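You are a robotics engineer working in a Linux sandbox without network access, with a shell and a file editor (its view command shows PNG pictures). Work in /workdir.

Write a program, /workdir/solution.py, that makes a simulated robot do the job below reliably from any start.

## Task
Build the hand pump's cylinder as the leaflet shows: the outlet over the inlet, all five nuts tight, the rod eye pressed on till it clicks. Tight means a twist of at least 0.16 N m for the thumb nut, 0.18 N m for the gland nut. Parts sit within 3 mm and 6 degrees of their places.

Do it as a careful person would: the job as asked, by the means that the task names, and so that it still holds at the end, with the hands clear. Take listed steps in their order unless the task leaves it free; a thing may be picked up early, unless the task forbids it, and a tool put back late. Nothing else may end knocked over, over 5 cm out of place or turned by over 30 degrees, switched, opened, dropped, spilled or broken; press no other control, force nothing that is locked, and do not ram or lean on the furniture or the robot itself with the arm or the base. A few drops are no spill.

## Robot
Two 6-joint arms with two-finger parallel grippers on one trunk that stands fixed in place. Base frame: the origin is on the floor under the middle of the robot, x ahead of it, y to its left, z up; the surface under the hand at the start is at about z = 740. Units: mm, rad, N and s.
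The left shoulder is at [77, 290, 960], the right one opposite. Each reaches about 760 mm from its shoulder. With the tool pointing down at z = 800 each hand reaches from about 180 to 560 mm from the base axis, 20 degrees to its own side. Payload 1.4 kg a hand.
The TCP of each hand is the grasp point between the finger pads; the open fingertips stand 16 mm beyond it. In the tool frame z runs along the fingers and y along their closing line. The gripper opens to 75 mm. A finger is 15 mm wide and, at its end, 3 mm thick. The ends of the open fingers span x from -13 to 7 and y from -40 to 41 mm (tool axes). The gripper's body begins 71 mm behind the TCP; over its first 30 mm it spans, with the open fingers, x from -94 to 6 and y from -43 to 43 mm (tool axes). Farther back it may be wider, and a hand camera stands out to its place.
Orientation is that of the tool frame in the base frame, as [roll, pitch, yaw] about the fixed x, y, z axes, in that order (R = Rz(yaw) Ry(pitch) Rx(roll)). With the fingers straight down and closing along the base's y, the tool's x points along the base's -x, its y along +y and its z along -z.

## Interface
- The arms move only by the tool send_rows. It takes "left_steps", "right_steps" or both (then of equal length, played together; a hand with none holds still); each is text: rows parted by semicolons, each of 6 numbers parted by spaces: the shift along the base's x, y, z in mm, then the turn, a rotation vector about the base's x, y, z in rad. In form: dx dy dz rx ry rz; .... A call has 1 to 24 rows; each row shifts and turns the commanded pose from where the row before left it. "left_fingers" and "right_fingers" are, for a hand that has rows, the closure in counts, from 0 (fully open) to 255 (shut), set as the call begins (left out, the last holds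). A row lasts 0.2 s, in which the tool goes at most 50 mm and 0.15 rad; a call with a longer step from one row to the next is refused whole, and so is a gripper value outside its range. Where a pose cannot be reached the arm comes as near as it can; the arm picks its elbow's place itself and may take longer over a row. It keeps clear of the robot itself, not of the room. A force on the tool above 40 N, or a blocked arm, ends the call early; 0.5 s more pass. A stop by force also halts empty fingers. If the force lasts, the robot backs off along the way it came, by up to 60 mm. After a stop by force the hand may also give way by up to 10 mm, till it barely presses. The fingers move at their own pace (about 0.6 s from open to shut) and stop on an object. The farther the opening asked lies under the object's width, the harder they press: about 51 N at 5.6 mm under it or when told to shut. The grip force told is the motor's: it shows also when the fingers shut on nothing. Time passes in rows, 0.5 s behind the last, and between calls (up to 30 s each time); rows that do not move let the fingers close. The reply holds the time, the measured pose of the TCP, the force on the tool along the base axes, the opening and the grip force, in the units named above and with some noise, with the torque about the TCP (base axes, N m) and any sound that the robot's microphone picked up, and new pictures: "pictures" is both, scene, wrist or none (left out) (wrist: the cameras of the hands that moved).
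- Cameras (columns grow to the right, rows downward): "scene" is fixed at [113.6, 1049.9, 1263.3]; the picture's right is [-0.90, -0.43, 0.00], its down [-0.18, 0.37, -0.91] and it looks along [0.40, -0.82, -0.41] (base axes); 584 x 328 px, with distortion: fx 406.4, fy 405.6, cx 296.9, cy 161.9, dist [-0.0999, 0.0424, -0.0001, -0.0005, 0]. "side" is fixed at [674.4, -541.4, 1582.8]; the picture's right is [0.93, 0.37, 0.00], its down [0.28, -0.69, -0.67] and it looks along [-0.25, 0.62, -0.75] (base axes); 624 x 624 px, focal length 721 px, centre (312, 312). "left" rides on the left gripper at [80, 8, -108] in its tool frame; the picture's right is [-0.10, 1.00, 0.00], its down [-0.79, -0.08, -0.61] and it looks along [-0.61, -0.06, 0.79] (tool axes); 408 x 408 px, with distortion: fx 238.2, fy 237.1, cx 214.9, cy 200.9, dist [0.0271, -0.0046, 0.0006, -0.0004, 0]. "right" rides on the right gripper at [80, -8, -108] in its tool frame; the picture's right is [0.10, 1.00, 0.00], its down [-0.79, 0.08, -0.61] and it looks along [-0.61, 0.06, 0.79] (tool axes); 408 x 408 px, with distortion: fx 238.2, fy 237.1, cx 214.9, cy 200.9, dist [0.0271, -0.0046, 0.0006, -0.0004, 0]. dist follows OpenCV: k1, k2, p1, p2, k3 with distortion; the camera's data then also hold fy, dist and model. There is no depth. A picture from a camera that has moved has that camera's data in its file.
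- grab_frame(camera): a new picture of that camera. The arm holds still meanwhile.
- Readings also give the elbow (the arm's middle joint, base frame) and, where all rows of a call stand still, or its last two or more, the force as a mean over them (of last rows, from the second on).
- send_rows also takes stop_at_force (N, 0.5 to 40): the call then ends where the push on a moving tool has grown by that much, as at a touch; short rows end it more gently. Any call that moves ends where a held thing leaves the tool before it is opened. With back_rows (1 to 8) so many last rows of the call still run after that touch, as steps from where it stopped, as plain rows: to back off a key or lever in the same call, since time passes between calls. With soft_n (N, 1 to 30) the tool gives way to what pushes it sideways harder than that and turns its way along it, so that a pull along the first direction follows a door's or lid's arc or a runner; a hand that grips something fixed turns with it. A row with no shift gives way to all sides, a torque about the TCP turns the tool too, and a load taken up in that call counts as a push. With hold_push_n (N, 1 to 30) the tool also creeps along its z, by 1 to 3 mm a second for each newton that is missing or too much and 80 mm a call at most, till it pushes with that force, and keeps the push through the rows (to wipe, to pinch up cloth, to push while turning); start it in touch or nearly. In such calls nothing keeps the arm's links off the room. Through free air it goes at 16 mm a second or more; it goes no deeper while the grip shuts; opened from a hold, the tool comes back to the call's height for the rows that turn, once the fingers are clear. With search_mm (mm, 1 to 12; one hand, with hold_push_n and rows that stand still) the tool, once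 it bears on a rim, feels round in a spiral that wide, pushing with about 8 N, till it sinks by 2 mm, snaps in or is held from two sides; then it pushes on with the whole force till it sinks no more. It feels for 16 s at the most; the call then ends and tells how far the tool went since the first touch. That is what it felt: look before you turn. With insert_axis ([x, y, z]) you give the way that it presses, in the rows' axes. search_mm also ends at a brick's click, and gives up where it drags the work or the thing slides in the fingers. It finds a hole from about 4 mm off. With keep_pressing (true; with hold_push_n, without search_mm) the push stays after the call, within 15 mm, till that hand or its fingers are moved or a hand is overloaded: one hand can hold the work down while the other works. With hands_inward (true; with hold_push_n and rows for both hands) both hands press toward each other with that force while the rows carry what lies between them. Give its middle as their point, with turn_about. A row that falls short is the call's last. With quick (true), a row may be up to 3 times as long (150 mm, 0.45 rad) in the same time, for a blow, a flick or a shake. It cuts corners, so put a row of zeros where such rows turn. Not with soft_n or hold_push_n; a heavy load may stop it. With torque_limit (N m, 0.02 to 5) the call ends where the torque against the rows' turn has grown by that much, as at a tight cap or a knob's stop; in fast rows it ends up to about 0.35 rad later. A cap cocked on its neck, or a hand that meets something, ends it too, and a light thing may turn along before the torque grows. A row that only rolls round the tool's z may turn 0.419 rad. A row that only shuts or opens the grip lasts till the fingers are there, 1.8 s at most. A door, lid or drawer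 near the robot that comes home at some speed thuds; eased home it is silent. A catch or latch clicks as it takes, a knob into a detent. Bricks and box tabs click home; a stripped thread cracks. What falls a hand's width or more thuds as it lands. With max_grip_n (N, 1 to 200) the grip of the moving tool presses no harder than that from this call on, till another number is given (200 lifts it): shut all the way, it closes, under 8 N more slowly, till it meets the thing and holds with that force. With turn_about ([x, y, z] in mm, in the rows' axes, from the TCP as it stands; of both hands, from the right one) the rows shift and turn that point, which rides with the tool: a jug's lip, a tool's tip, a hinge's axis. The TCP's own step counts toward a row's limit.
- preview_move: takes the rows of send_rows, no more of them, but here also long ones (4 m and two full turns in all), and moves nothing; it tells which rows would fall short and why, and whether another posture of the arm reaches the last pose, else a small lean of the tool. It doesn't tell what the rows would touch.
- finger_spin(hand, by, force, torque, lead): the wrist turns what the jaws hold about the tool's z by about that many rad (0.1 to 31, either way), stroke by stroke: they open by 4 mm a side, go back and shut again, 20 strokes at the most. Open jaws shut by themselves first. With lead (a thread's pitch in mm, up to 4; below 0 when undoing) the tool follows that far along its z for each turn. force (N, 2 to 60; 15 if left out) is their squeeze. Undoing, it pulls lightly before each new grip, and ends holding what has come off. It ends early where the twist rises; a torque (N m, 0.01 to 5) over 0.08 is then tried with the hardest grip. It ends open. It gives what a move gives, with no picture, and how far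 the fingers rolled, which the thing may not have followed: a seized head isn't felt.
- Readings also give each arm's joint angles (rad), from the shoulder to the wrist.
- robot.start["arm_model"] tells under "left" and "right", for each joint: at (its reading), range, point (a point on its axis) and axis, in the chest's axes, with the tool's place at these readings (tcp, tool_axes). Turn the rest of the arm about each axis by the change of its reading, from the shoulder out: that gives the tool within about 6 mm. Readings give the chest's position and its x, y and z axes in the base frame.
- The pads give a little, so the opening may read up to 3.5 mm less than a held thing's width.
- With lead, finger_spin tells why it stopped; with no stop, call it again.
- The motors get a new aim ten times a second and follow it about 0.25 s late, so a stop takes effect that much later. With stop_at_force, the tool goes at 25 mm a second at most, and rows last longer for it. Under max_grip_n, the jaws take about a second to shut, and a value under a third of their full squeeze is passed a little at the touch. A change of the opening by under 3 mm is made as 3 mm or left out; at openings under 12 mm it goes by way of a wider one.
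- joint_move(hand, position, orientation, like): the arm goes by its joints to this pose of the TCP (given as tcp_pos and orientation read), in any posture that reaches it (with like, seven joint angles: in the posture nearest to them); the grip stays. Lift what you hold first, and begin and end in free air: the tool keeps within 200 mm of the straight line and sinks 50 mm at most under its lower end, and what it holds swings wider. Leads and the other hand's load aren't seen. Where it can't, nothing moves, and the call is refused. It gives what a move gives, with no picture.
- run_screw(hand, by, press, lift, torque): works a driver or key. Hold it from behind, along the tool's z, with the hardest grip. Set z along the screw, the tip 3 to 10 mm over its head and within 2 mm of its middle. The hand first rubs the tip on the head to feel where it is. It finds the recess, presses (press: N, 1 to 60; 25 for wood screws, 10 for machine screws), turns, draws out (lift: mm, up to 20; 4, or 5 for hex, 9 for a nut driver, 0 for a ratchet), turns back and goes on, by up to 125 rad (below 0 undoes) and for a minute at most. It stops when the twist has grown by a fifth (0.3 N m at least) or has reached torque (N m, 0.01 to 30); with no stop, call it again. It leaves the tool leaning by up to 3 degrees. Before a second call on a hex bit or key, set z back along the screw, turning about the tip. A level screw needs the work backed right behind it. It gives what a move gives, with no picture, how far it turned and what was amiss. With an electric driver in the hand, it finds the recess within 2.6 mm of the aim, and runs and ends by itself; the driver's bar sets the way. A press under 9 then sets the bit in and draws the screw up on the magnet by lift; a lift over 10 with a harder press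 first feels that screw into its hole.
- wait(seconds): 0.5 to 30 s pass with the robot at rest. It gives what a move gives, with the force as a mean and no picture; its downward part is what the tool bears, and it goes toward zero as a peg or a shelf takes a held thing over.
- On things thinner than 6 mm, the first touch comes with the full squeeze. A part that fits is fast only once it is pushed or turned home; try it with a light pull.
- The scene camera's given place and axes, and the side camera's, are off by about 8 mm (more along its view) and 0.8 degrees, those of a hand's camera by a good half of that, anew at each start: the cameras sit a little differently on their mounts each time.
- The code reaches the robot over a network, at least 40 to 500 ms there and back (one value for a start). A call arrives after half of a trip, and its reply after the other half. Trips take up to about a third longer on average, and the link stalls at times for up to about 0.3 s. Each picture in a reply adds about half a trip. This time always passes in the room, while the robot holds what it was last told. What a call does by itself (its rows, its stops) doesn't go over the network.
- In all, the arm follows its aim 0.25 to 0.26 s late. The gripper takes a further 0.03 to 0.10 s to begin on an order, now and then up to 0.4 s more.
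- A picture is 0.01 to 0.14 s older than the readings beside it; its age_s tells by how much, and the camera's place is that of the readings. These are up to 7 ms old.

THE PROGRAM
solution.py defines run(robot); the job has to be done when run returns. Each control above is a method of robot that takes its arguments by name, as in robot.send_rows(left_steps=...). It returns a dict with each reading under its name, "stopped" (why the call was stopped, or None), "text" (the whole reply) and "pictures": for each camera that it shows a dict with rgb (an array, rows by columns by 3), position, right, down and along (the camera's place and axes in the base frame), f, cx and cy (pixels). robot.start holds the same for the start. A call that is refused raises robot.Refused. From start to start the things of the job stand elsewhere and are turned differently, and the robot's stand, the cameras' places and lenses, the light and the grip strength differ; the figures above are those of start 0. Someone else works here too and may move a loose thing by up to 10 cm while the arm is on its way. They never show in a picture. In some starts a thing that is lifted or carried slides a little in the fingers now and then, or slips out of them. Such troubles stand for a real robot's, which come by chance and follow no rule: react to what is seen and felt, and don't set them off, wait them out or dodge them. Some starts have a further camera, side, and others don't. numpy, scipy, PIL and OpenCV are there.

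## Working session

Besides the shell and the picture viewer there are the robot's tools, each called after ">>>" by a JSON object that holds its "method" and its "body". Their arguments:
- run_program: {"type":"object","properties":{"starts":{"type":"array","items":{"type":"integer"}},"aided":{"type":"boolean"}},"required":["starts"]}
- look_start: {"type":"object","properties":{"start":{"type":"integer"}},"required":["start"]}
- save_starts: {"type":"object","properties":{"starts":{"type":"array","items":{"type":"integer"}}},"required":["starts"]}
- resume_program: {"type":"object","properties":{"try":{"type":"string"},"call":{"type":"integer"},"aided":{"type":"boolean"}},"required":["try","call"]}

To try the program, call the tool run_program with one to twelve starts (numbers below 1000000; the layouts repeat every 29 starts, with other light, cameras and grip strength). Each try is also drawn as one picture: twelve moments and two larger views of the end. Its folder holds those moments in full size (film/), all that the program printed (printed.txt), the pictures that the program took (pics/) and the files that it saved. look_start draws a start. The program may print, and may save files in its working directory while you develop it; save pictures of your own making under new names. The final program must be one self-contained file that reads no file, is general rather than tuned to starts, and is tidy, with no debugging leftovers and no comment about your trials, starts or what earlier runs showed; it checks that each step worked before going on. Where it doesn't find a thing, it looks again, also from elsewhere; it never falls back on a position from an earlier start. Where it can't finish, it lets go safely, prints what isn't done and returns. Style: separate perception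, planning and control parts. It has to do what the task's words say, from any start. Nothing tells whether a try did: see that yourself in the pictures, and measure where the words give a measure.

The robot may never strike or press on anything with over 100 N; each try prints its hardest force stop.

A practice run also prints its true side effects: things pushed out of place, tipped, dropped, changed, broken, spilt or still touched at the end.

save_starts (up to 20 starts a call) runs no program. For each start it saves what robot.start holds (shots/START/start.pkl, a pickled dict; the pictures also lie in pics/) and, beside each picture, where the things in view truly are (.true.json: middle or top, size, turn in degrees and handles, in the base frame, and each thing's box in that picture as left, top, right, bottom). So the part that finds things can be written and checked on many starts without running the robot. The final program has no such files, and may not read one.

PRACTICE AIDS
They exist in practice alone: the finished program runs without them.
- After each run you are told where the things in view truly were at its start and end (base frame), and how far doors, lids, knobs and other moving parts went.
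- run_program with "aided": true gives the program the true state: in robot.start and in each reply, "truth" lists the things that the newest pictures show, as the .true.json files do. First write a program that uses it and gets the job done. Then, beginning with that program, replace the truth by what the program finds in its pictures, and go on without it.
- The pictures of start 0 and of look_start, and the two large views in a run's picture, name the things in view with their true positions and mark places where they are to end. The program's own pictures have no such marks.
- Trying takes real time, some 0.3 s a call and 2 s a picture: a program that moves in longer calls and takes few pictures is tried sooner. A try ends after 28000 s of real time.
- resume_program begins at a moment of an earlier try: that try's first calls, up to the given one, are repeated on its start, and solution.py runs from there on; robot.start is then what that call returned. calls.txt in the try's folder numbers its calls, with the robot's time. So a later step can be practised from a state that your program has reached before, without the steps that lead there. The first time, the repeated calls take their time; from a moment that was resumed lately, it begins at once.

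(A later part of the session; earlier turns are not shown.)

```bash
cd /workdir; ls runs/003_start0 runs/003_start0/pics; cat runs/003_start0/calls.txt | cut -c1-200; grep -v "^right_\|^chest\|^{'stopped': .*'truth'" runs/003_start0/printed.txt | cut -c1-700 | head -90
```

```text
runs/003_start0:
calls.txt
film
film.png
pics
printed.txt
solution.py

runs/003_start0/pics:
000_left.json
000_left.png
000_right.json
000_right.png
000_scene.json
000_scene.png
000_side.json
000_side.png
002_left.json
002_left.png
004_left.json
004_left.png
006_left.json
006_left.png
009_left.json
009_left.png
011_left.json
011_left.png
013_left.json
013_left.png
016_left.json
016_left.png
017_side.json
017_side.png
1 0.2 s preview_move
2 2.3 s send_rows
3 2.6 s preview_move
4 4.5 s send_rows
5 4.8 s preview_move
6 5.7 s send_rows
7 6.0 s preview_move
8 7.0 s send_rows
9 7.3 s preview_move
10 9.4 s send_rows
11 9.7 s preview_move
12 11.2 s send_rows
13 11.5 s preview_move
14 13.6 s send_rows
15 13.9 s grab_frame
16 24.8 s wait
['Refused', 'start']
cmd [ 420  300 1000] [3.142 0.3   3.142] real 2.359792470932007
clock: 2.3
left_tcp_pos: [412.3, 302.8, 1000.7]
left_orientation: [3.134, 0.29, -3.115]
left_force: [-3.1, 0.1, -0.6]
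left_wrist_torque: [-0.01, 0.08, 0.06]
left_grip_width: 75.1
left_gripper_force: 0.0
left_joint angles: [-0.003, 0.209, 0.0, 1.499, 1.143, 1.585, 0.021]
left_elbow: [135.1, 300.1, 1218.1]
left joints allow a turn about the tool's z of: [2.094, -2.094]
cmd [ 560  400 1000] [-3.142  0.3   -3.042] real 2.6765942573547363
clock: 4.5
left_tcp_pos: [552.5, 383.8, 1006.7]
left_orientation: [3.126, 0.395, -3.051]
left_force: [-3.5, -1.3, -2.7]
left_wrist_torque: [0.06, -0.19, 0.04]
left_grip_width: 75.1
left_gripper_force: 0.1
left_joint angles: [-0.168, 0.892, 0.0, 0.424, 1.431, 1.557, -0.072]
left_elbow: [281.9, 337.0, 1126.1]
left hand out of reach, approached as far as the arm can: row 6 (row 6: joint 4 at its end (1 is at the shoulder); short by 32.0 mm and 0.017 rad)
left joints allow a turn about the tool's z of: [1.92, -2.094]
cmd [620 420 980] [-3.142  0.35  -3.042] real 1.5518739223480225
clock: 5.7
left_tcp_pos: [564.2, 385.9, 1008.6]
left_orientation: [3.122, 0.435, -3.052]
left_force: [-2.2, -1.6, -1.4]
left_wrist_torque: [0.07, -0.28, 0.03]
left_grip_width: 75.1
left_gripper_force: 0.0
left_joint angles: [-0.168, 0.939, 0.0, 0.337, 1.431, 1.555, -0.072]
left_elbow: [290.1, 339.0, 1116.0]
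left hand out of reach, approached as far as the arm can: row 1 (row 1: joint 4 at its end (1 is at the shoulder); short by 17.0 mm and 0.017 rad)
left joints allow a turn about the tool's z of: [1.92, -2.094]
cmd [620 520 980] [-3.142  0.35  -3.042] real 1.9167702198028564
clock: 7.0
left_tcp_pos: [560.4, 399.1, 1003.8]
left_orientation: [3.121, 0.421, -3.049]
left_force: [0.0, 0.8, 0.1]
left_wrist_torque: [0.0, -0.22, 0.04]
left_grip_width: 75.1
left_gripper_force: 0.0
left_joint angles: [-0.194, 0.939, 0.0, 0.353, 1.429, 1.55, -0.093]
left_elbow: [289.0, 345.0, 1115.9]
left hand out of reach, approached as far as the arm can: row 1 (row 1: joint 4 at its end (1 is at the shoulder); short by 12.0 mm and 0.0 rad)
left joints allow a turn about the tool's z of: [1.92, -2.094]
cmd [620 330 980] [-3.142  0.35  -3.042] real 2.2050254344940186
clock: 9.4
left_tcp_pos: [538.9, 205.9, 1005.7]
left_orientation: [-3.119, 0.363, -3.073]
left_force: [-3.9, 0.4, -1.8]
left_wrist_torque: [0.0, -0.04, -0.03]
left_grip_width: 75.1
left_gripper_force: 0.0
left_joint angles: [0.195, 0.843, 0.0, 0.515, 1.426, 1.642, 0.246]
left_elbow: [273.1, 257.9, 1135.9]
left joints allow a turn about the tool's z of: [2.443, -1.745]
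cmd [640 330 900] [-3.142  0.35  -3.042] real 1.966550350189209
clock: 11.2
left_tcp_pos: [535.4, 203.8, 932.6]
left_orientation: [3.138, 0.258, -3.075]
left_force: [0.2, 0.8, 2.9]
left_wrist_torque: [-0.16, 0.03, 0.04]
left_grip_width: 74.8
left_gripper_force: 0.1
left_joint angles: [0.201, 0.852, 0.0, 0.792, 1.25, 1.642, 0.258]
left_elbow: [273.9, 256.0, 1133.9]
left joints allow a turn about the tool's z of: [2.269, -1.745]
stops so far: 1, the hardest at 40 N
stopped in row 3 (left hand): the force on the tool passed its limit at 40 N (the readings are from after the stop); the commanded pose is now the measured one
cmd [640 520 900] [-3.142  0.35  -3.042] real 3.1547439098358154
clock: 13.6
left_tcp_pos: [536.2, 395.8, 940.9]
left_orientation: [3.119, 0.284, -3.054]
left_force: [-4.6, -0.1, -1.1]
left_wrist_torque: [-0.02, -0.07, 0.07]
left_grip_width: 75.1
left_gripper_force: 0.0
left_joint angles: [-0.192, 0.81, 0.0, 0.834, 1.211, 1.566, -0.099]
left_elbow: [266.9, 340.0, 1141.9]
left joints allow a turn about the tool's z of: [1.92, -2.269]
stops so far: 1, the hardest at 40 N
1.0482873916625977 dict_keys(['stopped', 'text', 'taken', 'truth', 'pictures']) taken
7.4616734981536865 dict_keys(['stopped', 'text', 'clock', 'left_tcp_pos', 'left_orientation', 'left_force', 'left_mean force', 'left_wrist_torque', 'left_grip_width', 'left_gripper_force', 'left_joint angles', 'left_elbow', 'right_tcp_pos', 'right_orientation', 'right_force', 'right_mean force', 'right_wrist_torque', 'right_grip_width', 'right_gripper_force', 'right_joint angles', 'right_elbow', 'chest position', 'chest axes', 'stops so far', 'truth', 'pictures']) clock: 24.8
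left_tcp_pos: [534.2, 395.9, 937.5]
left_orientation: [3.122, 0.27, -3.063]
left_force: [-3.6, -0.6, -0.7]
left_mean force: [-4.32, -0.89, -1.32]
```

View /workdir/runs/003_start0/film.png

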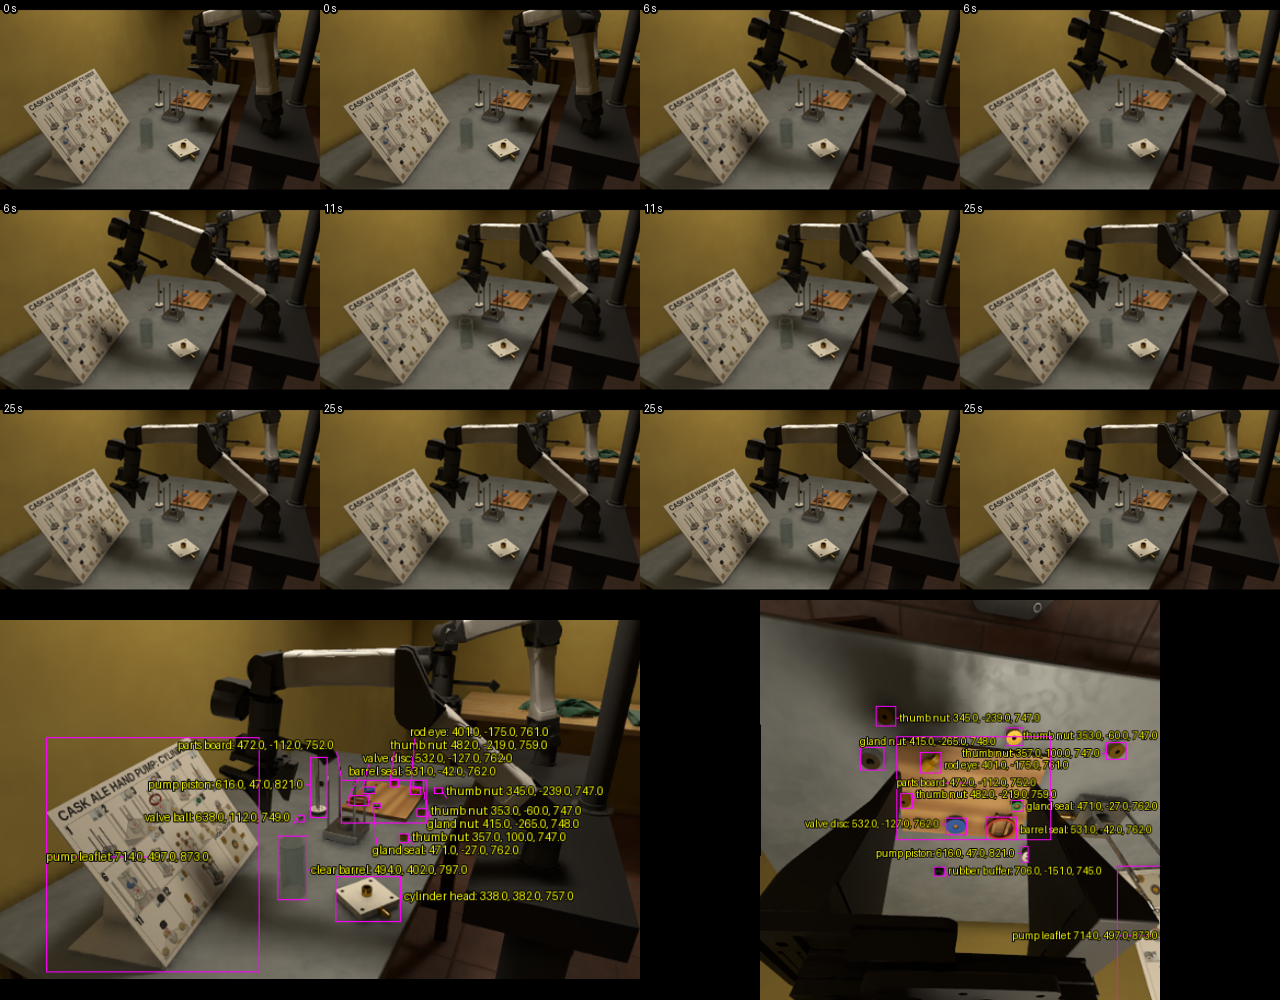

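```bash
cd /workdir; python3 -c "
from PIL import Image
W=Image.new('RGB',(816*2,816*2))
for i,n in enumerate(['004','009','011','016']):
    W.paste(Image.open(f'runs/003_start0/pics/{n}_left.png').rotate(180).resize((816,816),Image.LANCZOS),((i%2)*816,(i//2)*816))
W.save('v/a.png')
"; grep "^{'stopped\|^{'" runs/003_start0/printed.txt | cut -c1-400 | head -8
```

```text
{'stopped': None, 'text': 'every row is in reach', 'every row is in reach': '', 'truth': [{'name': 'valve ball', 'centre': [638.0, 112.0, 749.0], 'size': [19.0, 19.0, 19.0], 'yaw': -70.0, 'tilt': 0, 'foot_top_z': [740.0, 759.0]}, {'name': 'barrel seal', 'centre': [531.0, -42.0, 762.0], 'size': [57.0, 57.0, 4.0], 'yaw': 0.0, 'tilt': 0, 'foot_top_z': [760.0, 764.0]}, {'name': 'clear barrel', 'centre
{'stopped': None, 'clock': 2.3, 'left_tcp_pos': [412.3, 302.8, 1000.7], 'left_orientation': [3.134, 0.29, -3.115], 'left_force': [-3.1, 0.1, -0.6], 'left_wrist_torque': [-0.01, 0.08, 0.06], 'left_grip_width': 75.1, 'left_gripper_force': 0.0, 'left_joint angles': [-0.003, 0.209, 0.0, 1.499, 1.143, 1.585, 0.021], 'left_elbow': [135.1, 300.1, 1218.1], 'right_tcp_pos': [300.4, -141.5, 969.5], 'right_o
{'stopped': None, 'text': 'left hand would fall short: row 6 (row 6: joint 4 at its end (1 is at the shoulder); short by 28.0 mm and 0.017 rad; no clear posture reaches the last pose from here; it does with the tool turned by [0.192, -0.175, 0.052] rad about the base axes)', 'left hand would fall short': 'row 6 (row 6: joint 4 at its end (1 is at the shoulder); short by 28.0 mm and 0.017 rad; no c
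{'stopped': None, 'clock': 4.5, 'left_tcp_pos': [552.5, 383.8, 1006.7], 'left_orientation': [3.126, 0.395, -3.051], 'left_force': [-3.5, -1.3, -2.7], 'left_wrist_torque': [0.06, -0.19, 0.04], 'left_grip_width': 75.1, 'left_gripper_force': 0.1, 'left_joint angles': [-0.168, 0.892, 0.0, 0.424, 1.431, 1.557, -0.072], 'left_elbow': [281.9, 337.0, 1126.1], 'left hand out of reach, approached as far as 
{'stopped': None, 'text': 'left hand would fall short: row 1, 2, 3 (row 1: joint 4 at its end (1 is at the shoulder); short by 17.0 mm and 0.017 rad; no clear posture reaches the last pose from here; it does with the tool turned by [0.192, -0.175, 0.07] rad about the base axes)', 'left hand would fall short': 'row 1, 2, 3 (row 1: joint 4 at its end (1 is at the shoulder); short by 17.0 mm and 0.01
{'stopped': None, 'clock': 5.7, 'left_tcp_pos': [564.2, 385.9, 1008.6], 'left_orientation': [3.122, 0.435, -3.052], 'left_force': [-2.2, -1.6, -1.4], 'left_wrist_torque': [0.07, -0.28, 0.03], 'left_grip_width': 75.1, 'left_gripper_force': 0.0, 'left_joint angles': [-0.168, 0.939, 0.0, 0.337, 1.431, 1.555, -0.072], 'left_elbow': [290.1, 339.0, 1116.0], 'left hand out of reach, approached as far as 
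{'stopped': None, 'text': 'left hand would fall short: row 1, 2, 3, 4 (row 1: joint 4 at its end (1 is at the shoulder); short by 11.0 mm and 0.0 rad; no clear posture reaches the last pose from here; it does with the tool turned by [0.192, -0.175, 0.052] rad about the base axes)', 'left hand would fall short': 'row 1, 2, 3, 4 (row 1: joint 4 at its end (1 is at the shoulder); short by 11.0 mm and
{'stopped': None, 'clock': 7.0, 'left_tcp_pos': [560.4, 399.1, 1003.8], 'left_orientation': [3.121, 0.421, -3.049], 'left_force': [0.0, 0.8, 0.1], 'left_wrist_torque': [0.0, -0.22, 0.04], 'left_grip_width': 75.1, 'left_gripper_force': 0.0, 'left_joint angles': [-0.194, 0.939, 0.0, 0.353, 1.429, 1.55, -0.093], 'left_elbow': [289.0, 345.0, 1115.9], 'left hand out of reach, approached as far as the a
```

View /workdir/v/a.png

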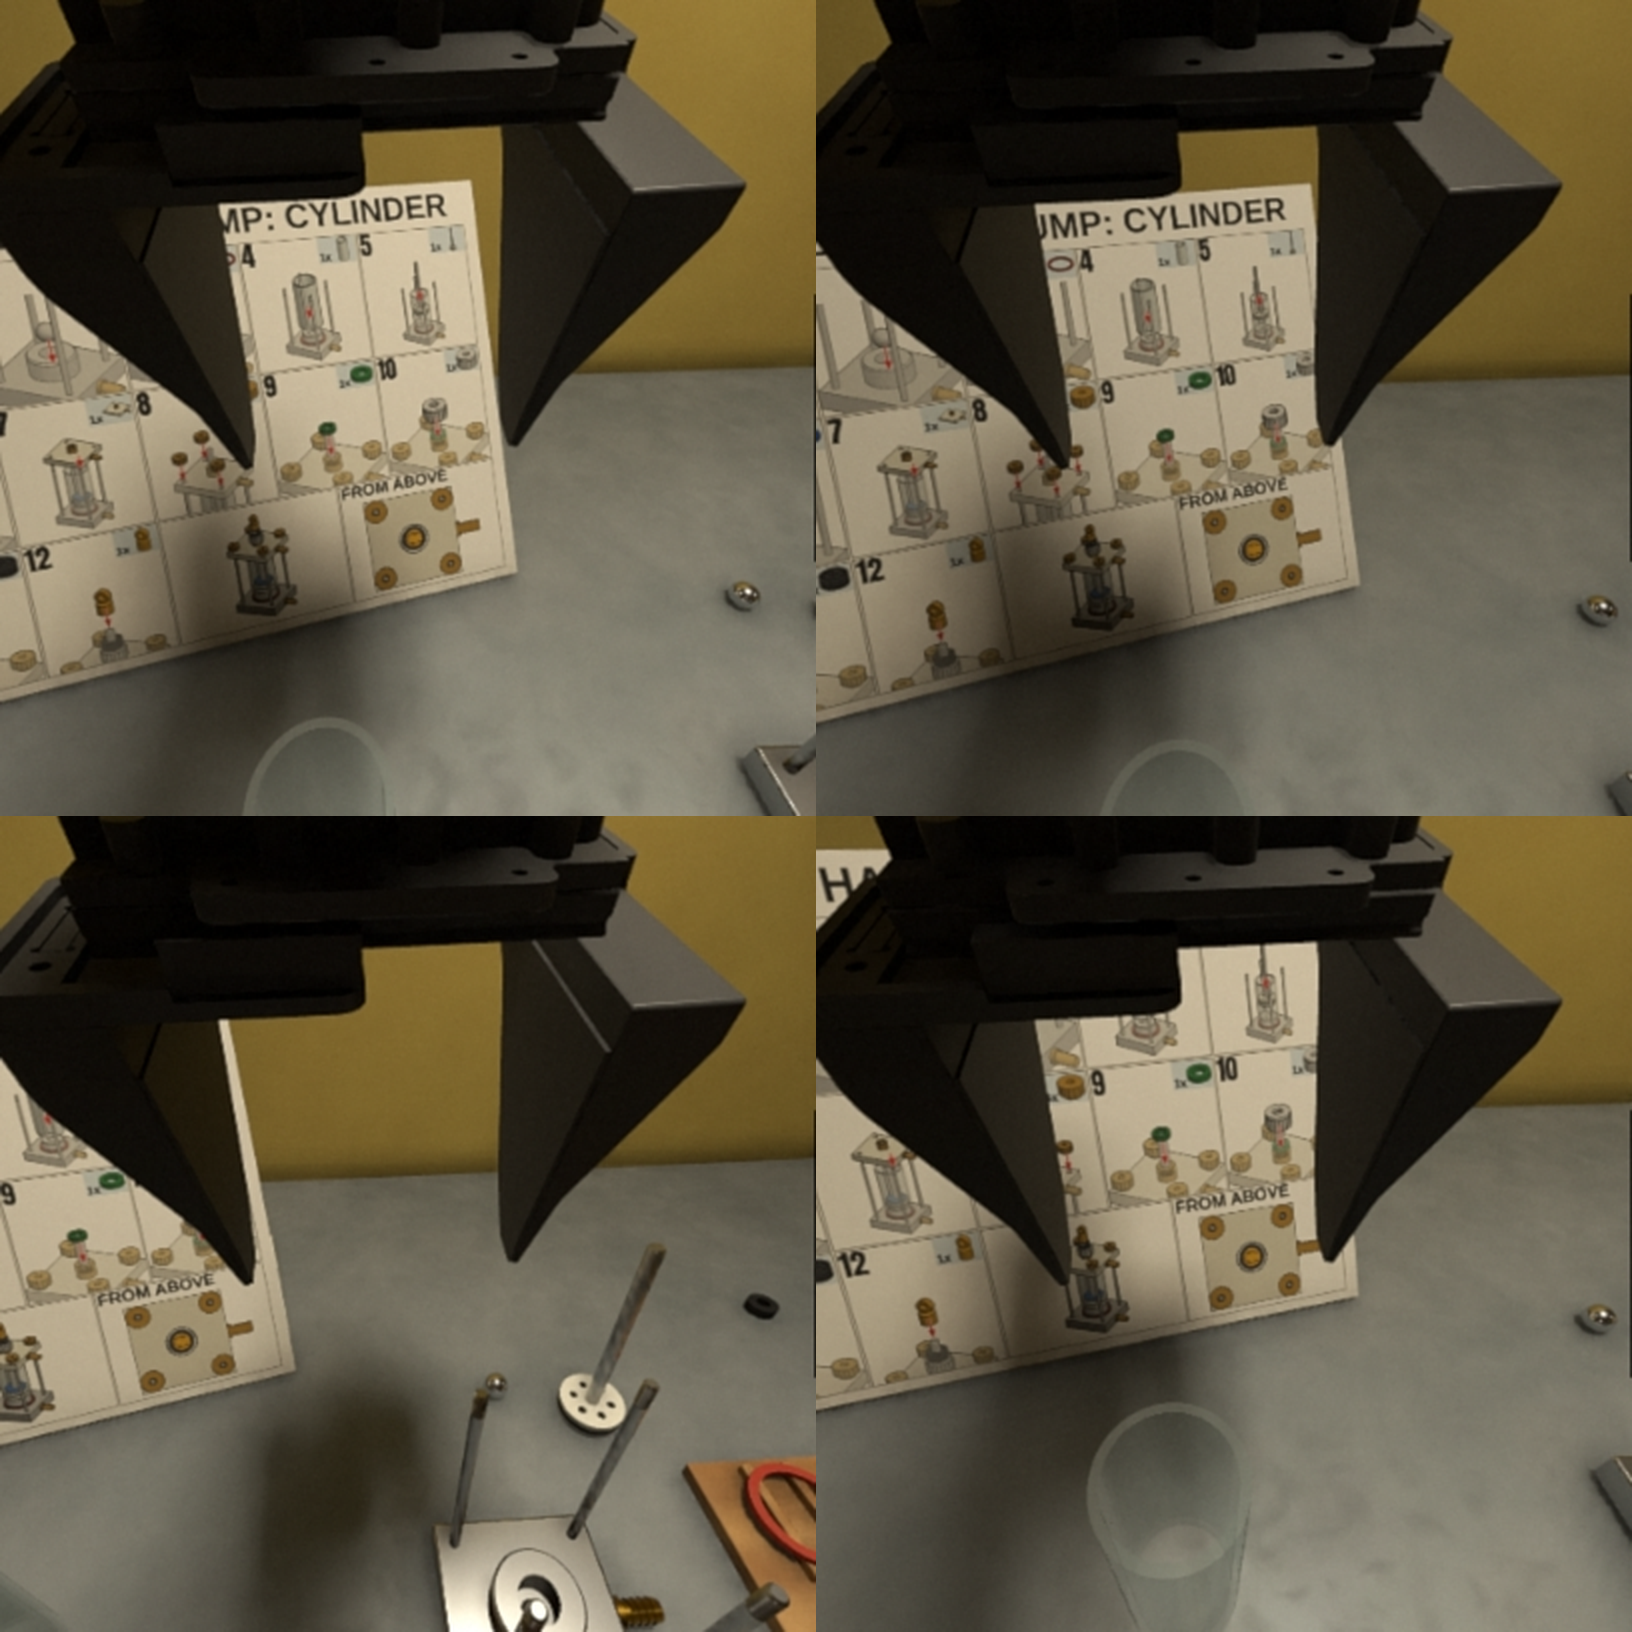

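```bash
cd /workdir; python3 - <<'E'
import pickle,numpy as np,re,ast
from scipy.spatial.transform import Rotation as Rot
np.set_printoptions(precision=2,suppress=True,linewidth=150)
def fk(m,q):
    R=np.eye(3);t=np.zeros(3)
    for a,p,q0,qi in zip(m['axis'],m['point'],m['at'],q):
        a=np.array(a);p=np.array(p)
        if np.linalg.norm(a)<.5: continue
        Ri=Rot.from_rotvec(a/np.linalg.norm(a)*(qi-q0)).as_matrix()
        t=t+R@(p-Ri@p);R=R@Ri
    return R@np.array(m['tcp'])+t,R@np.array(m['tool_axes']).T
s=pickle.load(open('shots/0/start.pkl','rb'))
txt=open('runs/003_start0/printed.txt').read()
P=[ast.literal_eval(x) for x in re.findall(r'^left_tcp_pos: (.*)',txt,re.M)]
O=[ast.literal_eval(x) for x in re.findall(r'^left_orientation: (.*)',txt,re.M)]
Q=[ast.literal_eval(x) for x in re.findall(r'^left_joint angles: (.*)',txt,re.M)]
for p,o,q in zip(P,O,Q):
    t,R=fk(s['arm_model']['left'],q)
    print(t+[0,0,960]-p, np.degrees(Rot.from_matrix(R@Rot.from_euler('xyz',o).as_matrix().T).as_rotvec()))
for k in [0,1,2,3,4,29,30]:
    s=pickle.load(open(f'shots/{k}/start.pkl','rb'))
    print(k,s['chest position'],s['chest axes'],s['left_tcp_pos'],s['right_tcp_pos'])
    for h in ['left','right']:
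        m=s['arm_model'][h]
        # zero pose
        q=[0,0,0,np.pi/2,np.pi/2,np.pi/2,0]
        R=np.eye(3);t=np.zeros(3);out=[]
        for a,p,q0,qi in zip(m['axis'],m['point'],m['at'],q):
            a=np.array(a);p=np.array(p)
            if np.linalg.norm(a)<.5: continue
            out.append((R@p+t,R@a))
            Ri=Rot.from_rotvec(a/np.linalg.norm(a)*(qi-q0)).as_matrix()
            t=t+R@(p-Ri@p);R=R@Ri
        if k<2:
            for o in out: print('   ',o[0],o[1].round(4))
        print('  ',h,fk(m,q)[0],fk(m,q)[1].ravel().round(3))
        c=s['pictures'][h]; Rt=Rot.from_euler('xyz',s[h+'_orientation']).as_matrix()
        print('   cam',Rt.T@(c['position']-s[h+'_tcp_pos']),(Rt.T@c['right']).round(3).tolist(),(Rt.T@c['along']).round(3).tolist(),c['f'],c['fy'],c['cx'],c['cy'],c['dist'].tolist(),c['rgb'].shape)
print([ (k,pickle.load(open(f'shots/{k}/start.pkl','rb'))['pictures']['scene']['position'].tolist()) for k in range(0,40,3)])
E
```

```text
[ 0.03 -0.26  0.65] [ 0.02 -0.04 -0.09]
[-0.38  0.61  0.12] [ 0.03  0.04 -0.02]
[-0.1   0.21 -0.58] [-0.11  0.03 -0.1 ]
[ 0.09 -0.06 -0.09] [ 0.01  0.04 -0.02]
[ 0.23  0.68 -0.06] [ 0.03 -0.02 -0.03]
[ 0.1   0.01 -0.61] [ 0.04  0.05 -0.06]
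[0.03 0.46 0.14] [ 0.1  -0.07  0.1 ]
[-0.27  0.2   0.06] [-0.05 -0.01  0.06]
0 [-0.0, -0.0, 960.0] [[1.0, 0.0003, 0.0], [-0.0003, 1.0, 0.0], [0.0, 0.0, 1.0]] [302.7, 135.4, 970.2] [300.5, -141.5, 969.5]
    [ 60.  300.  -40.9] [ 0.  0. -1.]
    [ 80.02 300.     0.  ] [-0.  1.  0.]
    [ 80.02 299.94 264.03] [-0.  1.  0.]
    [325.02 300.   324.  ] [-0.  1.  0.]
    [364.47 299.97 249.93] [ 1.  0. -0.]
    [325.01 300.06 214.7 ] [0. 0. 1.]
   left [280.95 300.03  83.72] [-1.  0. -0. -0.  1. -0.  0. -0. -1.]
   cam [  79.15    7.96 -108.27] [-0.097, 0.995, -0.0] [-0.608, -0.059, 0.791] 238.2 237.1 214.9 200.9 [0.0271, -0.0046, 0.0006, -0.0004, 0.0] (408, 408, 3)
    [  60.  -300.   -40.9] [0. 0. 1.]
    [  80.01 -299.98    0.  ] [0. 1. 0.]
    [  79.99 -300.03  264.04] [ 0.  1. -0.]
    [ 325.06 -299.96  324.  ] [ 0.  1. -0.]
    [ 364.52 -300.04  250.04] [-1.  0. -0.]
    [ 324.96 -300.02  214.7 ] [ 0.  0. -1.]
   right [ 281.   -299.97   83.68] [-1.  0.  0.  0.  1.  0. -0.  0. -1.]
   cam [  79.65   -9.05 -108.07] [0.098, 0.995, -0.001] [-0.609, 0.06, 0.791] 238.2 237.1 214.9 200.9 [0.0271, -0.0046, 0.0006, -0.0004, 0.0] (408, 408, 3)
1 [0.0, -0.0, 960.0] [[1.0, -0.0001, 0.0], [0.0001, 1.0, 0.0], [0.0, 0.0, 1.0]] [271.0, 26.0, 971.6] [350.1, -259.4, 969.4]
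    [ 60.  300.  -40.9] [ 0.  0. -1.]
    [ 80.03 300.01   0.  ] [0. 1. 0.]
    [ 80.08 299.97 263.98] [0. 1. 0.]
    [325.05 300.01 323.96] [0. 1. 0.]
    [364.5  299.96 249.98] [ 1. -0. -0.]
    [324.97 299.97 214.66] [0. 0. 1.]
   left [280.96 299.92  83.66] [-1.  0. -0.  0.  1. -0.  0. -0. -1.]
   cam [  79.13    7.62 -108.23] [-0.097, 0.995, -0.0] [-0.61, -0.059, 0.79] 238.2 237.1 214.9 200.9 [0.0271, -0.0046, 0.0006, -0.0004, 0.0] (408, 408, 3)
    [  60.  -300.   -40.9] [0. 0. 1.]
    [  80.03 -300.01    0.  ] [0. 1. 0.]
    [  80.03 -299.96  264.01] [ 0.  1. -0.]
    [ 325.07 -299.98  323.99] [0. 1. 0.]
    [ 364.46 -300.02  250.01] [-1.  0.  0.]
    [ 324.97 -300.    214.68] [-0.  0. -1.]
   right [ 281.03 -300.05   83.69] [-1.  0. -0.  0.  1.  0.  0.  0. -1.]
   cam [  79.35   -8.97 -107.85] [0.097, 0.995, -0.0] [-0.61, 0.06, 0.79] 238.2 237.1 214.9 200.9 [0.0271, -0.0046, 0.0006, -0.0004, 0.0] (408, 408, 3)
2 [-0.1, -0.1, 959.9] [[1.0, 0.0001, 0.0], [-0.0001, 1.0, 0.0], [0.0, 0.0, 1.0]] [263.8, 292.5, 968.8] [315.1, -350.1, 966.5]
   left [280.99 300.    83.65] [-1. -0. -0.  0.  1. -0.  0. -0. -1.]
   cam [  79.25    7.67 -108.13] [-0.097, 0.995, -0.001] [-0.61, -0.059, 0.79] 238.2 237.1 214.9 200.9 [0.0271, -0.0046, 0.0006, -0.0004, 0.0] (408, 408, 3)
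   right [ 281.04 -300.04   83.75] [-1.  0. -0. -0.  1.  0. -0.  0. -1.]
   cam [  78.87   -9.1  -107.97] [0.098, 0.995, -0.001] [-0.609, 0.061, 0.791] 238.2 237.1 214.9 200.9 [0.0271, -0.0046, 0.0006, -0.0004, 0.0] (408, 408, 3)
3 [-0.1, -0.1, 960.0] [[1.0, 0.0002, 0.0], [-0.0002, 1.0, 0.0], [0.0, 0.0, 1.0]] [285.6, 421.9, 967.5] [314.3, -236.7, 969.6]
   left [280.97 300.04  83.76] [-1.  0.  0.  0.  1.  0. -0.  0. -1.]
   cam [  79.18    7.54 -108.29] [-0.099, 0.995, -0.001] [-0.609, -0.06, 0.791] 238.2 237.1 214.9 200.9 [0.0271, -0.0046, 0.0006, -0.0004, 0.0] (408, 408, 3)
   right [ 281.04 -300.02   83.67] [-1. -0. -0. -0.  1. -0.  0. -0. -1.]
   cam [  79.4    -9.05 -107.97] [0.096, 0.995, -0.001] [-0.611, 0.06, 0.79] 238.2 237.1 214.9 200.9 [0.0271, -0.0046, 0.0006, -0.0004, 0.0] (408, 408, 3)
4 [0.2, -0.1, 960.0] [[1.0, 0.0, 0.0], [0.0, 1.0, 0.0], [0.0, 0.0, 1.0]] [313.8, 237.3, 1003.3] [285.5, -425.0, 1001.7]
   left [281.03 300.03  83.66] [-1. -0.  0. -0.  1. -0. -0. -0. -1.]
   cam [  79.24    7.88 -108.17] [-0.098, 0.995, 0.001] [-0.609, -0.061, 0.791] 238.2 237.1 214.9 200.9 [0.0271, -0.0046, 0.0006, -0.0004, 0.0] (408, 408, 3)
   right [ 280.95 -300.06   83.77] [-1.  0.  0.  0.  1. -0. -0. -0. -1.]
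   cam [  79.39   -9.07 -107.86] [0.097, 0.995, 0.0] [-0.609, 0.059, 0.791] 238.2 237.1 214.9 200.9 [0.0271, -0.0046, 0.0006, -0.0004, 0.0] (408, 408, 3)
29 [0.1, -0.0, 960.0] [[1.0, 0.0, 0.0], [0.0, 1.0, 0.0], [0.0, 0.0, 1.0]] [264.6, 69.2, 991.0] [291.5, -160.4, 997.4]
   left [281.01 300.02  83.65] [-1.  0. -0.  0.  1. -0.  0. -0. -1.]
   cam [  79.2     7.74 -108.47] [-0.099, 0.995, -0.0] [-0.608, -0.06, 0.791] 238.2 237.1 214.9 200.9 [0.0271, -0.0046, 0.0006, -0.0004, 0.0] (408, 408, 3)
   right [ 281.01 -300.04   83.76] [-1.  0.  0.  0.  1. -0. -0. -0. -1.]
   cam [  79.09   -8.75 -107.97] [0.097, 0.995, 0.0] [-0.61, 0.06, 0.79] 238.2 237.1 214.9 200.9 [0.0271, -0.0046, 0.0006, -0.0004, 0.0] (408, 408, 3)
30 [-0.1, 0.0, 959.9] [[1.0, -0.0001, 0.0], [0.0001, 1.0, 0.0], [0.0, 0.0, 1.0]] [268.9, 42.8, 970.9] [312.1, -239.8, 969.2]
   left [280.95 300.02  83.68] [-1.  0.  0.  0.  1. -0. -0. -0. -1.]
   cam [  79.04    8.1  -108.47] [-0.098, 0.995, 0.001] [-0.609, -0.061, 0.791] 238.2 237.1 214.9 200.9 [0.0271, -0.0046, 0.0006, -0.0004, 0.0] (408, 408, 3)
   right [ 280.96 -300.03   83.72] [-1.  0.  0.  0.  1.  0.  0.  0. -1.]
   cam [  79.08   -9.1  -107.87] [0.096, 0.995, 0.0] [-0.61, 0.059, 0.79] 238.2 237.1 214.9 200.9 [0.0271, -0.0046, 0.0006, -0.0004, 0.0] (408, 408, 3)
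[(0, [113.6, 1049.9, 1263.3]), (3, [-59.8, 737.4, 1192.4]), (6, [-13.6, 910.3, 1183.2]), (9, [19.0, 957.4, 1129.7]), (12, [169.3, -1128.5, 1289.5]), (15, [987.4, 790.5, 1095.2]), (18, [488.3, 1077.2, 1246.4]), (21, [387.8, -918.7, 1173.4]), (24, [436.0, 919.8, 1290.3]), (27, [251.4, 908.4, 1121.4]), (30, [324.0, 930.5, 1132.4]), (33, [85.4, 1010.5, 1336.7]), (36, [119.3, 919.7, 1103.3]), (39, [201.1, 806.9, 1240.7])]
```

```bash
cd /workdir; mkdir -p exp; cat > exp/base.py <<'E'
import numpy as np, time, pickle
from scipy.spatial.transform import Rotation as Rot
np.set_printoptions(precision=2,suppress=True,linewidth=170)
SIDE={'left':1,'right':-1}
def rx(a): c,s=np.cos(a),np.sin(a); return np.array([[1,0,0],[0,c,-s],[0,s,c]])
def ry(a): c,s=np.cos(a),np.sin(a); return np.array([[c,0,s],[0,1,0],[-s,0,c]])
def rz(a): c,s=np.cos(a),np.sin(a); return np.array([[c,-s,0],[s,c,0],[0,0,1]])
DOWN=np.diag([-1.,1,-1])
def Rtool(yaw,pitch=0,roll=0): return rz(yaw)@ry(-pitch)@rz(roll)@DOWN
LO=np.array([-2.583,-1.536,.035,-1.536,.035,-2.059])+.11
HI=np.array([3.019,2.059,3.054,1.536,3.107,2.059])-.11
def frames(h,q):
    s=SIDE[h]; P=[];A=[]
    p=np.array([60.,300*s,960]);R=rz(-s*q[0]);P.append(p);A.append(np.array([0,0,-s]))
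    p=p+R@[20,0,0];P.append(p);A.append(R[:,1]);R=R@ry(q[1])
    p=p+R@[0,0,264];P.append(p);A.append(R[:,1]);R=R@ry(q[2]-np.pi/2)
    p=p+R@[245,0,60];P.append(p);A.append(R[:,1]);R=R@ry(q[3]-np.pi/2)
    p=p+R@[0,0,-74];P.append(p);A.append(s*R[:,0]);R=R@rx(s*(q[4]-np.pi/2))
    P.append(p);A.append(s*R[:,2]);R=R@rz(s*q[5])
    return np.array(P),np.array(A,float),p+R@[-44,0,-166.3],R@DOWN
def fk(h,q): return frames(h,q)[2:]
def jac(h,q):
    P,A,p,R=frames(h,q); return np.vstack([np.cross(A,p-P).T,A.T])
def ik(h,p,R):
    s=SIDE[h]; w=np.asarray(p,float)-166.3*R[:,2]-44*R[:,0]-[60,300*s,960]
    a=np.arctan2(w[1],w[0]); M=rz(-a)@R@DOWN
    b=np.arcsin(np.clip(-M[1,2],-1,1)); pit=np.arctan2(M[0,2],M[2,2]); c=np.arctan2(M[1,0],M[1,1])
    r=np.hypot(w[0],w[1])-20+74*np.sin(pit); z=w[2]+74*np.cos(pit)
    L2=np.hypot(245,60); d2=r*r+z*z; ce=(d2-264**2-L2**2)/(2*264*L2)
    if abs(ce)>1: return None
    e=np.arccos(ce); q2=np.arctan2(r,z)-np.arctan2(L2*np.sin(e),264+L2*ce); q3=e+np.arctan2(60,245)
    return np.array([-s*a,q2,q3,pit-q2-q3+np.pi,s*b+np.pi/2,s*c])
def ok(h,p,R,m=0):
    q=ik(h,p,R); return q is not None and (q>LO+m).all() and (q<HI-m).all()
class Arm:
    def __init__(s,robot,h,log):
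        s.r=robot;s.h=h;s.log=log;s.take(robot.start);s.p,s.R=s.mp.copy(),s.mR.copy()
    def take(s,o):
        h=s.h;s.o=o;s.mp=np.array(o[h+'_tcp_pos']);s.mR=Rot.from_euler('xyz',o[h+'_orientation']).as_matrix();s.q=np.delete(o[h+'_joint angles'],2)
        s.F=np.array(o.get(h+'_mean force',o[h+'_force']));s.T=np.array(o[h+'_wrist_torque']);s.w=o[h+'_grip_width']
    def send(s,poses,pic='none',tag='',fingers=None,**k):
        rows=[];p,R=s.p,s.R
        for p1,R1 in poses:
            rows.append(' '.join(f'{v:.5f}' for v in np.r_[p1-p,Rot.from_matrix(R1@R.T).as_rotvec()]));p,R=p1,R1
        if fingers is not None:k[s.h+'_fingers']=int(fingers)
        o=s.r.send_rows(**{s.h+'_steps':';'.join(rows)},pictures=pic,**k)
        s.take(o);s.p,s.R=p,R
        extra=[l for l in o['text'].split('\n') if not l.startswith(('left_','right_','chest','clock','stops so','left joints allow','right joints allow'))]
        if extra: print(tag,extra)
        if 'commanded pose is now' in o['text']: s.p,s.R=s.mp.copy(),s.mR.copy()
        s.log.append(dict(h=s.h,tag=tag,p=s.p,R=s.R,o=o))
        return o
    def path(s,poses,**k):
        pic=k.pop('pic','none')
        for i in range(0,len(poses),24):
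            o=s.send(poses[i:i+24],pic=pic if i+24>=len(poses) else 'none',**k)
            if o['stopped']: break
        return o
    def line(s,p,R=None,v=30,still=0,**k):
        R=s.R if R is None else R;d=np.array(p,float)-s.p; w=Rot.from_matrix(R@s.R.T).as_rotvec()
        n=int(max(1,np.ceil(np.linalg.norm(d)/v),np.ceil(np.linalg.norm(w)/0.14)))
        return s.path([(s.p+d*t,Rot.from_rotvec(w*t).as_matrix()@s.R) for t in np.minimum(1,np.arange(1,n+1+still)/n)],**k)
    def joints(s,q,still=0,**k):
        q0=ik(s.h,s.p,s.R)
        for n in range(1,99):
            ps=[fk(s.h,q0+(q-q0)*t) for t in np.arange(n+1)/n]
            if all(np.linalg.norm(a[0]-b[0])<45 and Rot.from_matrix(a[1]@b[1].T).magnitude()<.145 for a,b in zip(ps,ps[1:])):break
        return s.path(ps[1:]+ps[-1:]*still,**k)
def heading(h,p): return np.arctan2(p[1]-300*SIDE[h],p[0]-60)
E
cat > exp/tour.py <<'E'
def run(robot):
    t0=time.time();log=[];rng=np.random.default_rng(1)
    tr=robot.start['truth']
    for h in ['left','right']:
        A=Arm(robot,h,log);s=SIDE[h];q0=A.q.copy()
        poses=[]
        while len(poses)<22:
            a=rng.uniform(-.9,.25)*s;r=rng.uniform(230,430);z=rng.uniform(965,1010)
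            p=np.array([60+r*np.cos(a),300*s+r*np.sin(a),z])
            if p[1]*s<20 or p[0]>450: continue
            R=Rtool(a+rng.uniform(-1.7,1.7),rng.uniform(-.3,.3),0)@rx(rng.uniform(-.2,.2))
            if ok(h,p,R,.03): poses.append(ik(h,p,R))
        B=Arm(robot,'left' if h=='right' else 'right',log) if h=='left' else L
        qb=ik(B.h,B.p,B.R);qb[0]=-.5;B.joints(qb)
        if h=='right': A=Rr
        else: L=A;Rr=B
        poses.sort(key=lambda q:(round(q[5]),q[0]*(-1)**round(q[5])))
        for q in poses:
            A.joints(q,still=2,pic='wrist',tag='tour')
        A.joints(q0)
    pickle.dump(dict(log=log,start=robot.start),open('log.pkl','wb'))
    print('real',t0,time.time()-t0)
E
cat exp/base.py exp/tour.py > solution.py; python3 - <<'E'
import sys; sys.path.insert(0,'exp')
from base import *
s=pickle.load(open('shots/1/start.pkl','rb'))
for h in SIDE:
    q=np.delete(s['arm_model'][h]['at'],2);p,R=fk(h,q);print(p,s[h+'_tcp_pos'],Rot.from_matrix(R).as_euler('xyz'),s[h+'_orientation'],ik(h,p,R)-q)
    q=q+np.random.randn(6)*.3;print(ik(h,*fk(h,q))-q)
E
```

```text
[271.07  25.94 971.65] [271.0, 26.0, 971.6] [-3.14  0.01  3.13] [-3.14, 0.009, 3.129] [-0.  0. -0.  0.  0. -0.]
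[-0.  0.  0. -0.  0. -0.]
[ 350.08 -259.24  969.32] [350.1, -259.4, 969.4] [ 3.13 -0.   -3.14] [3.13, -0.002, -3.138] [ 0. -0.  0.  0.  0.  0.]
[-0. -0.  0.  0. -0. -0.]
```

>>> {"method": "run_program", "body": {"starts": [0,4,6], "aided": true}}

```text
start 0: the program ran to its end; ended at 110 s after 49 calls; force stops 0; side effects: none; picture: runs/004_start0/film.png
truly, at the start (base frame, mm): valve ball middle [638.0, 112.0, 749.0], turned -70.0 degrees; barrel seal middle [531.0, -42.0, 762.0], turned 0.0 degrees; clear barrel middle [494.0, 402.0, 797.0], turned -146.0 degrees; pump piston middle [616.0, 47.0, 821.0], turned -174.0 degrees; valve disc middle [532.0, -127.0, 762.0], turned 0.0 degrees; cylinder head middle [338.0, 382.0, 757.0], turned 146.0 degrees; gland seal middle [471.0, -27.0, 762.0], turned 0.0 degrees; rubber buffer middle [706.0, -151.0, 745.0], turned 75.0 degrees; thumb nut middle [353.0, -60.0, 747.0], turned -4.0 degrees; thumb nut middle [345.0, -239.0, 747.0], turned -176.0 degrees; thumb nut middle [482.0, -219.0, 759.0], turned 160.0 degrees; thumb nut middle [357.0, 100.0, 747.0], turned -175.0 degrees; gland nut middle [415.0, -265.0, 748.0], turned 58.0 degrees; rod eye middle [401.0, -175.0, 761.0], turned 140.0 degrees; cylinder foot middle [494.0, 121.0, 824.0], turned -90.0 degrees; parts board middle [472.0, -112.0, 752.0], turned -90.0 degrees
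truly, at the end (base frame, mm): valve ball middle [638.0, 112.0, 749.0], turned -70.0 degrees; barrel seal middle [531.0, -42.0, 762.0], turned 0.0 degrees; clear barrel middle [494.0, 402.0, 797.0], turned -146.0 degrees; pump piston middle [616.0, 47.0, 821.0], turned -174.0 degrees; valve disc middle [532.0, -127.0, 762.0], turned 0.0 degrees; cylinder head middle [338.0, 382.0, 757.0], turned 146.0 degrees; gland seal middle [471.0, -27.0, 762.0], turned 0.0 degrees; rubber buffer middle [706.0, -151.0, 745.0], turned 75.0 degrees; thumb nut middle [353.0, -60.0, 747.0], turned -4.0 degrees; thumb nut middle [345.0, -239.0, 747.0], turned -176.0 degrees; thumb nut middle [482.0, -219.0, 759.0], turned 160.0 degrees; thumb nut middle [357.0, 100.0, 747.0], turned -175.0 degrees; gland nut middle [415.0, -265.0, 748.0], turned 58.0 degrees; rod eye middle [401.0, -175.0, 761.0], turned 140.0 degrees; parts board middle [472.0, -112.0, 752.0], turned -90.0 degrees; cylinder foot middle [494.0, 121.0, 824.0], turned -90.0 degrees
real 1798977225.7364779 106.3351686000824

start 4: the program ran to its end; ended at 96 s after 48 calls; force stops 0; side effects: none; picture: runs/004_start4/film.png
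truly, at the start (base frame, mm): valve ball middle [384.0, -120.0, 749.0], turned -14.0 degrees; barrel seal middle [536.0, 57.0, 762.0], turned 10.0 degrees; clear barrel middle [319.0, 309.0, 797.0], turned -166.0 degrees; pump piston middle [492.0, 474.0, 821.0], turned 106.0 degrees; valve disc middle [553.0, -26.0, 762.0], turned 10.0 degrees; cylinder head middle [344.0, 465.0, 757.0], turned -45.0 degrees; gland seal middle [474.0, 61.0, 762.0], turned 10.0 degrees; rubber buffer middle [553.0, 218.0, 745.0], turned 103.0 degrees; thumb nut middle [601.0, -164.0, 747.0], turned 8.0 degrees; thumb nut middle [534.0, -185.0, 747.0], turned -146.0 degrees; thumb nut middle [344.0, 30.0, 747.0], turned 71.0 degrees; thumb nut middle [393.0, 97.0, 747.0], turned -90.0 degrees; gland nut middle [624.0, 70.0, 748.0], turned 138.0 degrees; rod eye middle [483.0, 21.0, 761.0], turned -39.0 degrees; cylinder foot middle [470.0, 210.0, 824.0], turned -80.0 degrees; parts board middle [492.0, -22.0, 752.0], turned -80.0 degrees
truly, at the end (base frame, mm): valve ball middle [384.0, -120.0, 749.0], turned -14.0 degrees; barrel seal middle [536.0, 57.0, 762.0], turned 10.0 degrees; clear barrel middle [319.0, 309.0, 797.0], turned -166.0 degrees; pump piston middle [492.0, 474.0, 821.0], turned 106.0 degrees; valve disc middle [553.0, -26.0, 762.0], turned 10.0 degrees; cylinder head middle [344.0, 465.0, 757.0], turned -45.0 degrees; gland seal middle [474.0, 61.0, 762.0], turned 10.0 degrees; rubber buffer middle [553.0, 218.0, 745.0], turned 103.0 degrees; thumb nut middle [601.0, -164.0, 747.0], turned 8.0 degrees; thumb nut middle [534.0, -185.0, 747.0], turned -146.0 degrees; thumb nut middle [344.0, 30.0, 747.0], turned 71.0 degrees; thumb nut middle [393.0,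 97.0, 747.0], turned -90.0 degrees; gland nut middle [624.0, 70.0, 748.0], turned 138.0 degrees; rod eye middle [483.0, 21.0, 761.0], turned -39.0 degrees; cylinder foot middle [470.0, 210.0, 824.0], turned -80.0 degrees; pump leaflet middle [690.0, 529.0, 873.0], turned -78.0 degrees
real 1798977224.1074882 97.21425795555115

start 6: the program ran to its end; ended at 117 s after 48 calls; force stops 0; side effects: none; picture: runs/004_start6/film.png
truly, at the start (base frame, mm): valve ball middle [373.0, 29.0, 749.0], turned -102.0 degrees; barrel seal middle [504.0, -62.0, 762.0], turned 2.0 degrees; clear barrel middle [629.0, 257.0, 797.0], turned -173.0 degrees; pump piston middle [488.0, 346.0, 821.0], turned 130.0 degrees; valve disc middle [509.0, -147.0, 762.0], turned 2.0 degrees; cylinder head middle [337.0, 305.0, 757.0], turned 124.0 degrees; gland seal middle [444.0, -49.0, 762.0], turned 2.0 degrees; rubber buffer middle [425.0, 97.0, 745.0], turned -88.0 degrees; thumb nut middle [562.0, 225.0, 747.0], turned -157.0 degrees; thumb nut middle [632.0, 68.0, 747.0], turned -33.0 degrees; thumb nut middle [418.0, 146.0, 747.0], turned -157.0 degrees; thumb nut middle [338.0, 117.0, 747.0], turned 176.0 degrees; gland nut middle [409.0, 192.0, 748.0], turned 75.0 degrees; rod eye middle [645.0, -82.0, 749.0], turned 178.0 degrees; cylinder foot middle [510.0, 119.0, 824.0], turned -83.0 degrees; parts board middle [449.0, -134.0, 752.0], turned -88.0 degrees
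truly, at the end (base frame, mm): valve ball middle [373.0, 29.0, 749.0], turned -102.0 degrees; barrel seal middle [504.0, -62.0, 762.0], turned 2.0 degrees; clear barrel middle [629.0, 257.0, 797.0], turned -173.0 degrees; pump piston middle [488.0, 346.0, 821.0], turned 130.0 degrees; valve disc middle [509.0, -147.0, 762.0], turned 2.0 degrees; cylinder head middle [337.0, 305.0, 757.0], turned 124.0 degrees; gland seal middle [444.0, -49.0, 762.0], turned 2.0 degrees; rubber buffer middle [425.0, 97.0, 745.0], turned -88.0 degrees; thumb nut middle [562.0, 225.0, 747.0], turned -157.0 degrees; thumb nut middle [632.0, 68.0, 747.0], turned -33.0 degrees; thumb nut middle [418.0, 146.0, 747.0], turned -157.0 degrees; thumb nut middle [338.0, 117.0, 747.0], turned 176.0 degrees; gland nut middle [409.0, 192.0, 748.0], turned 75.0 degrees; rod eye middle [645.0, -82.0, 749.0], turned 178.0 degrees; parts board middle [449.0, -134.0, 752.0], turned -88.0 degrees; cylinder foot middle [510.0, 119.0, 824.0], turned -83.0 degrees
real 1798977225.8827705 112.1465585231781
```

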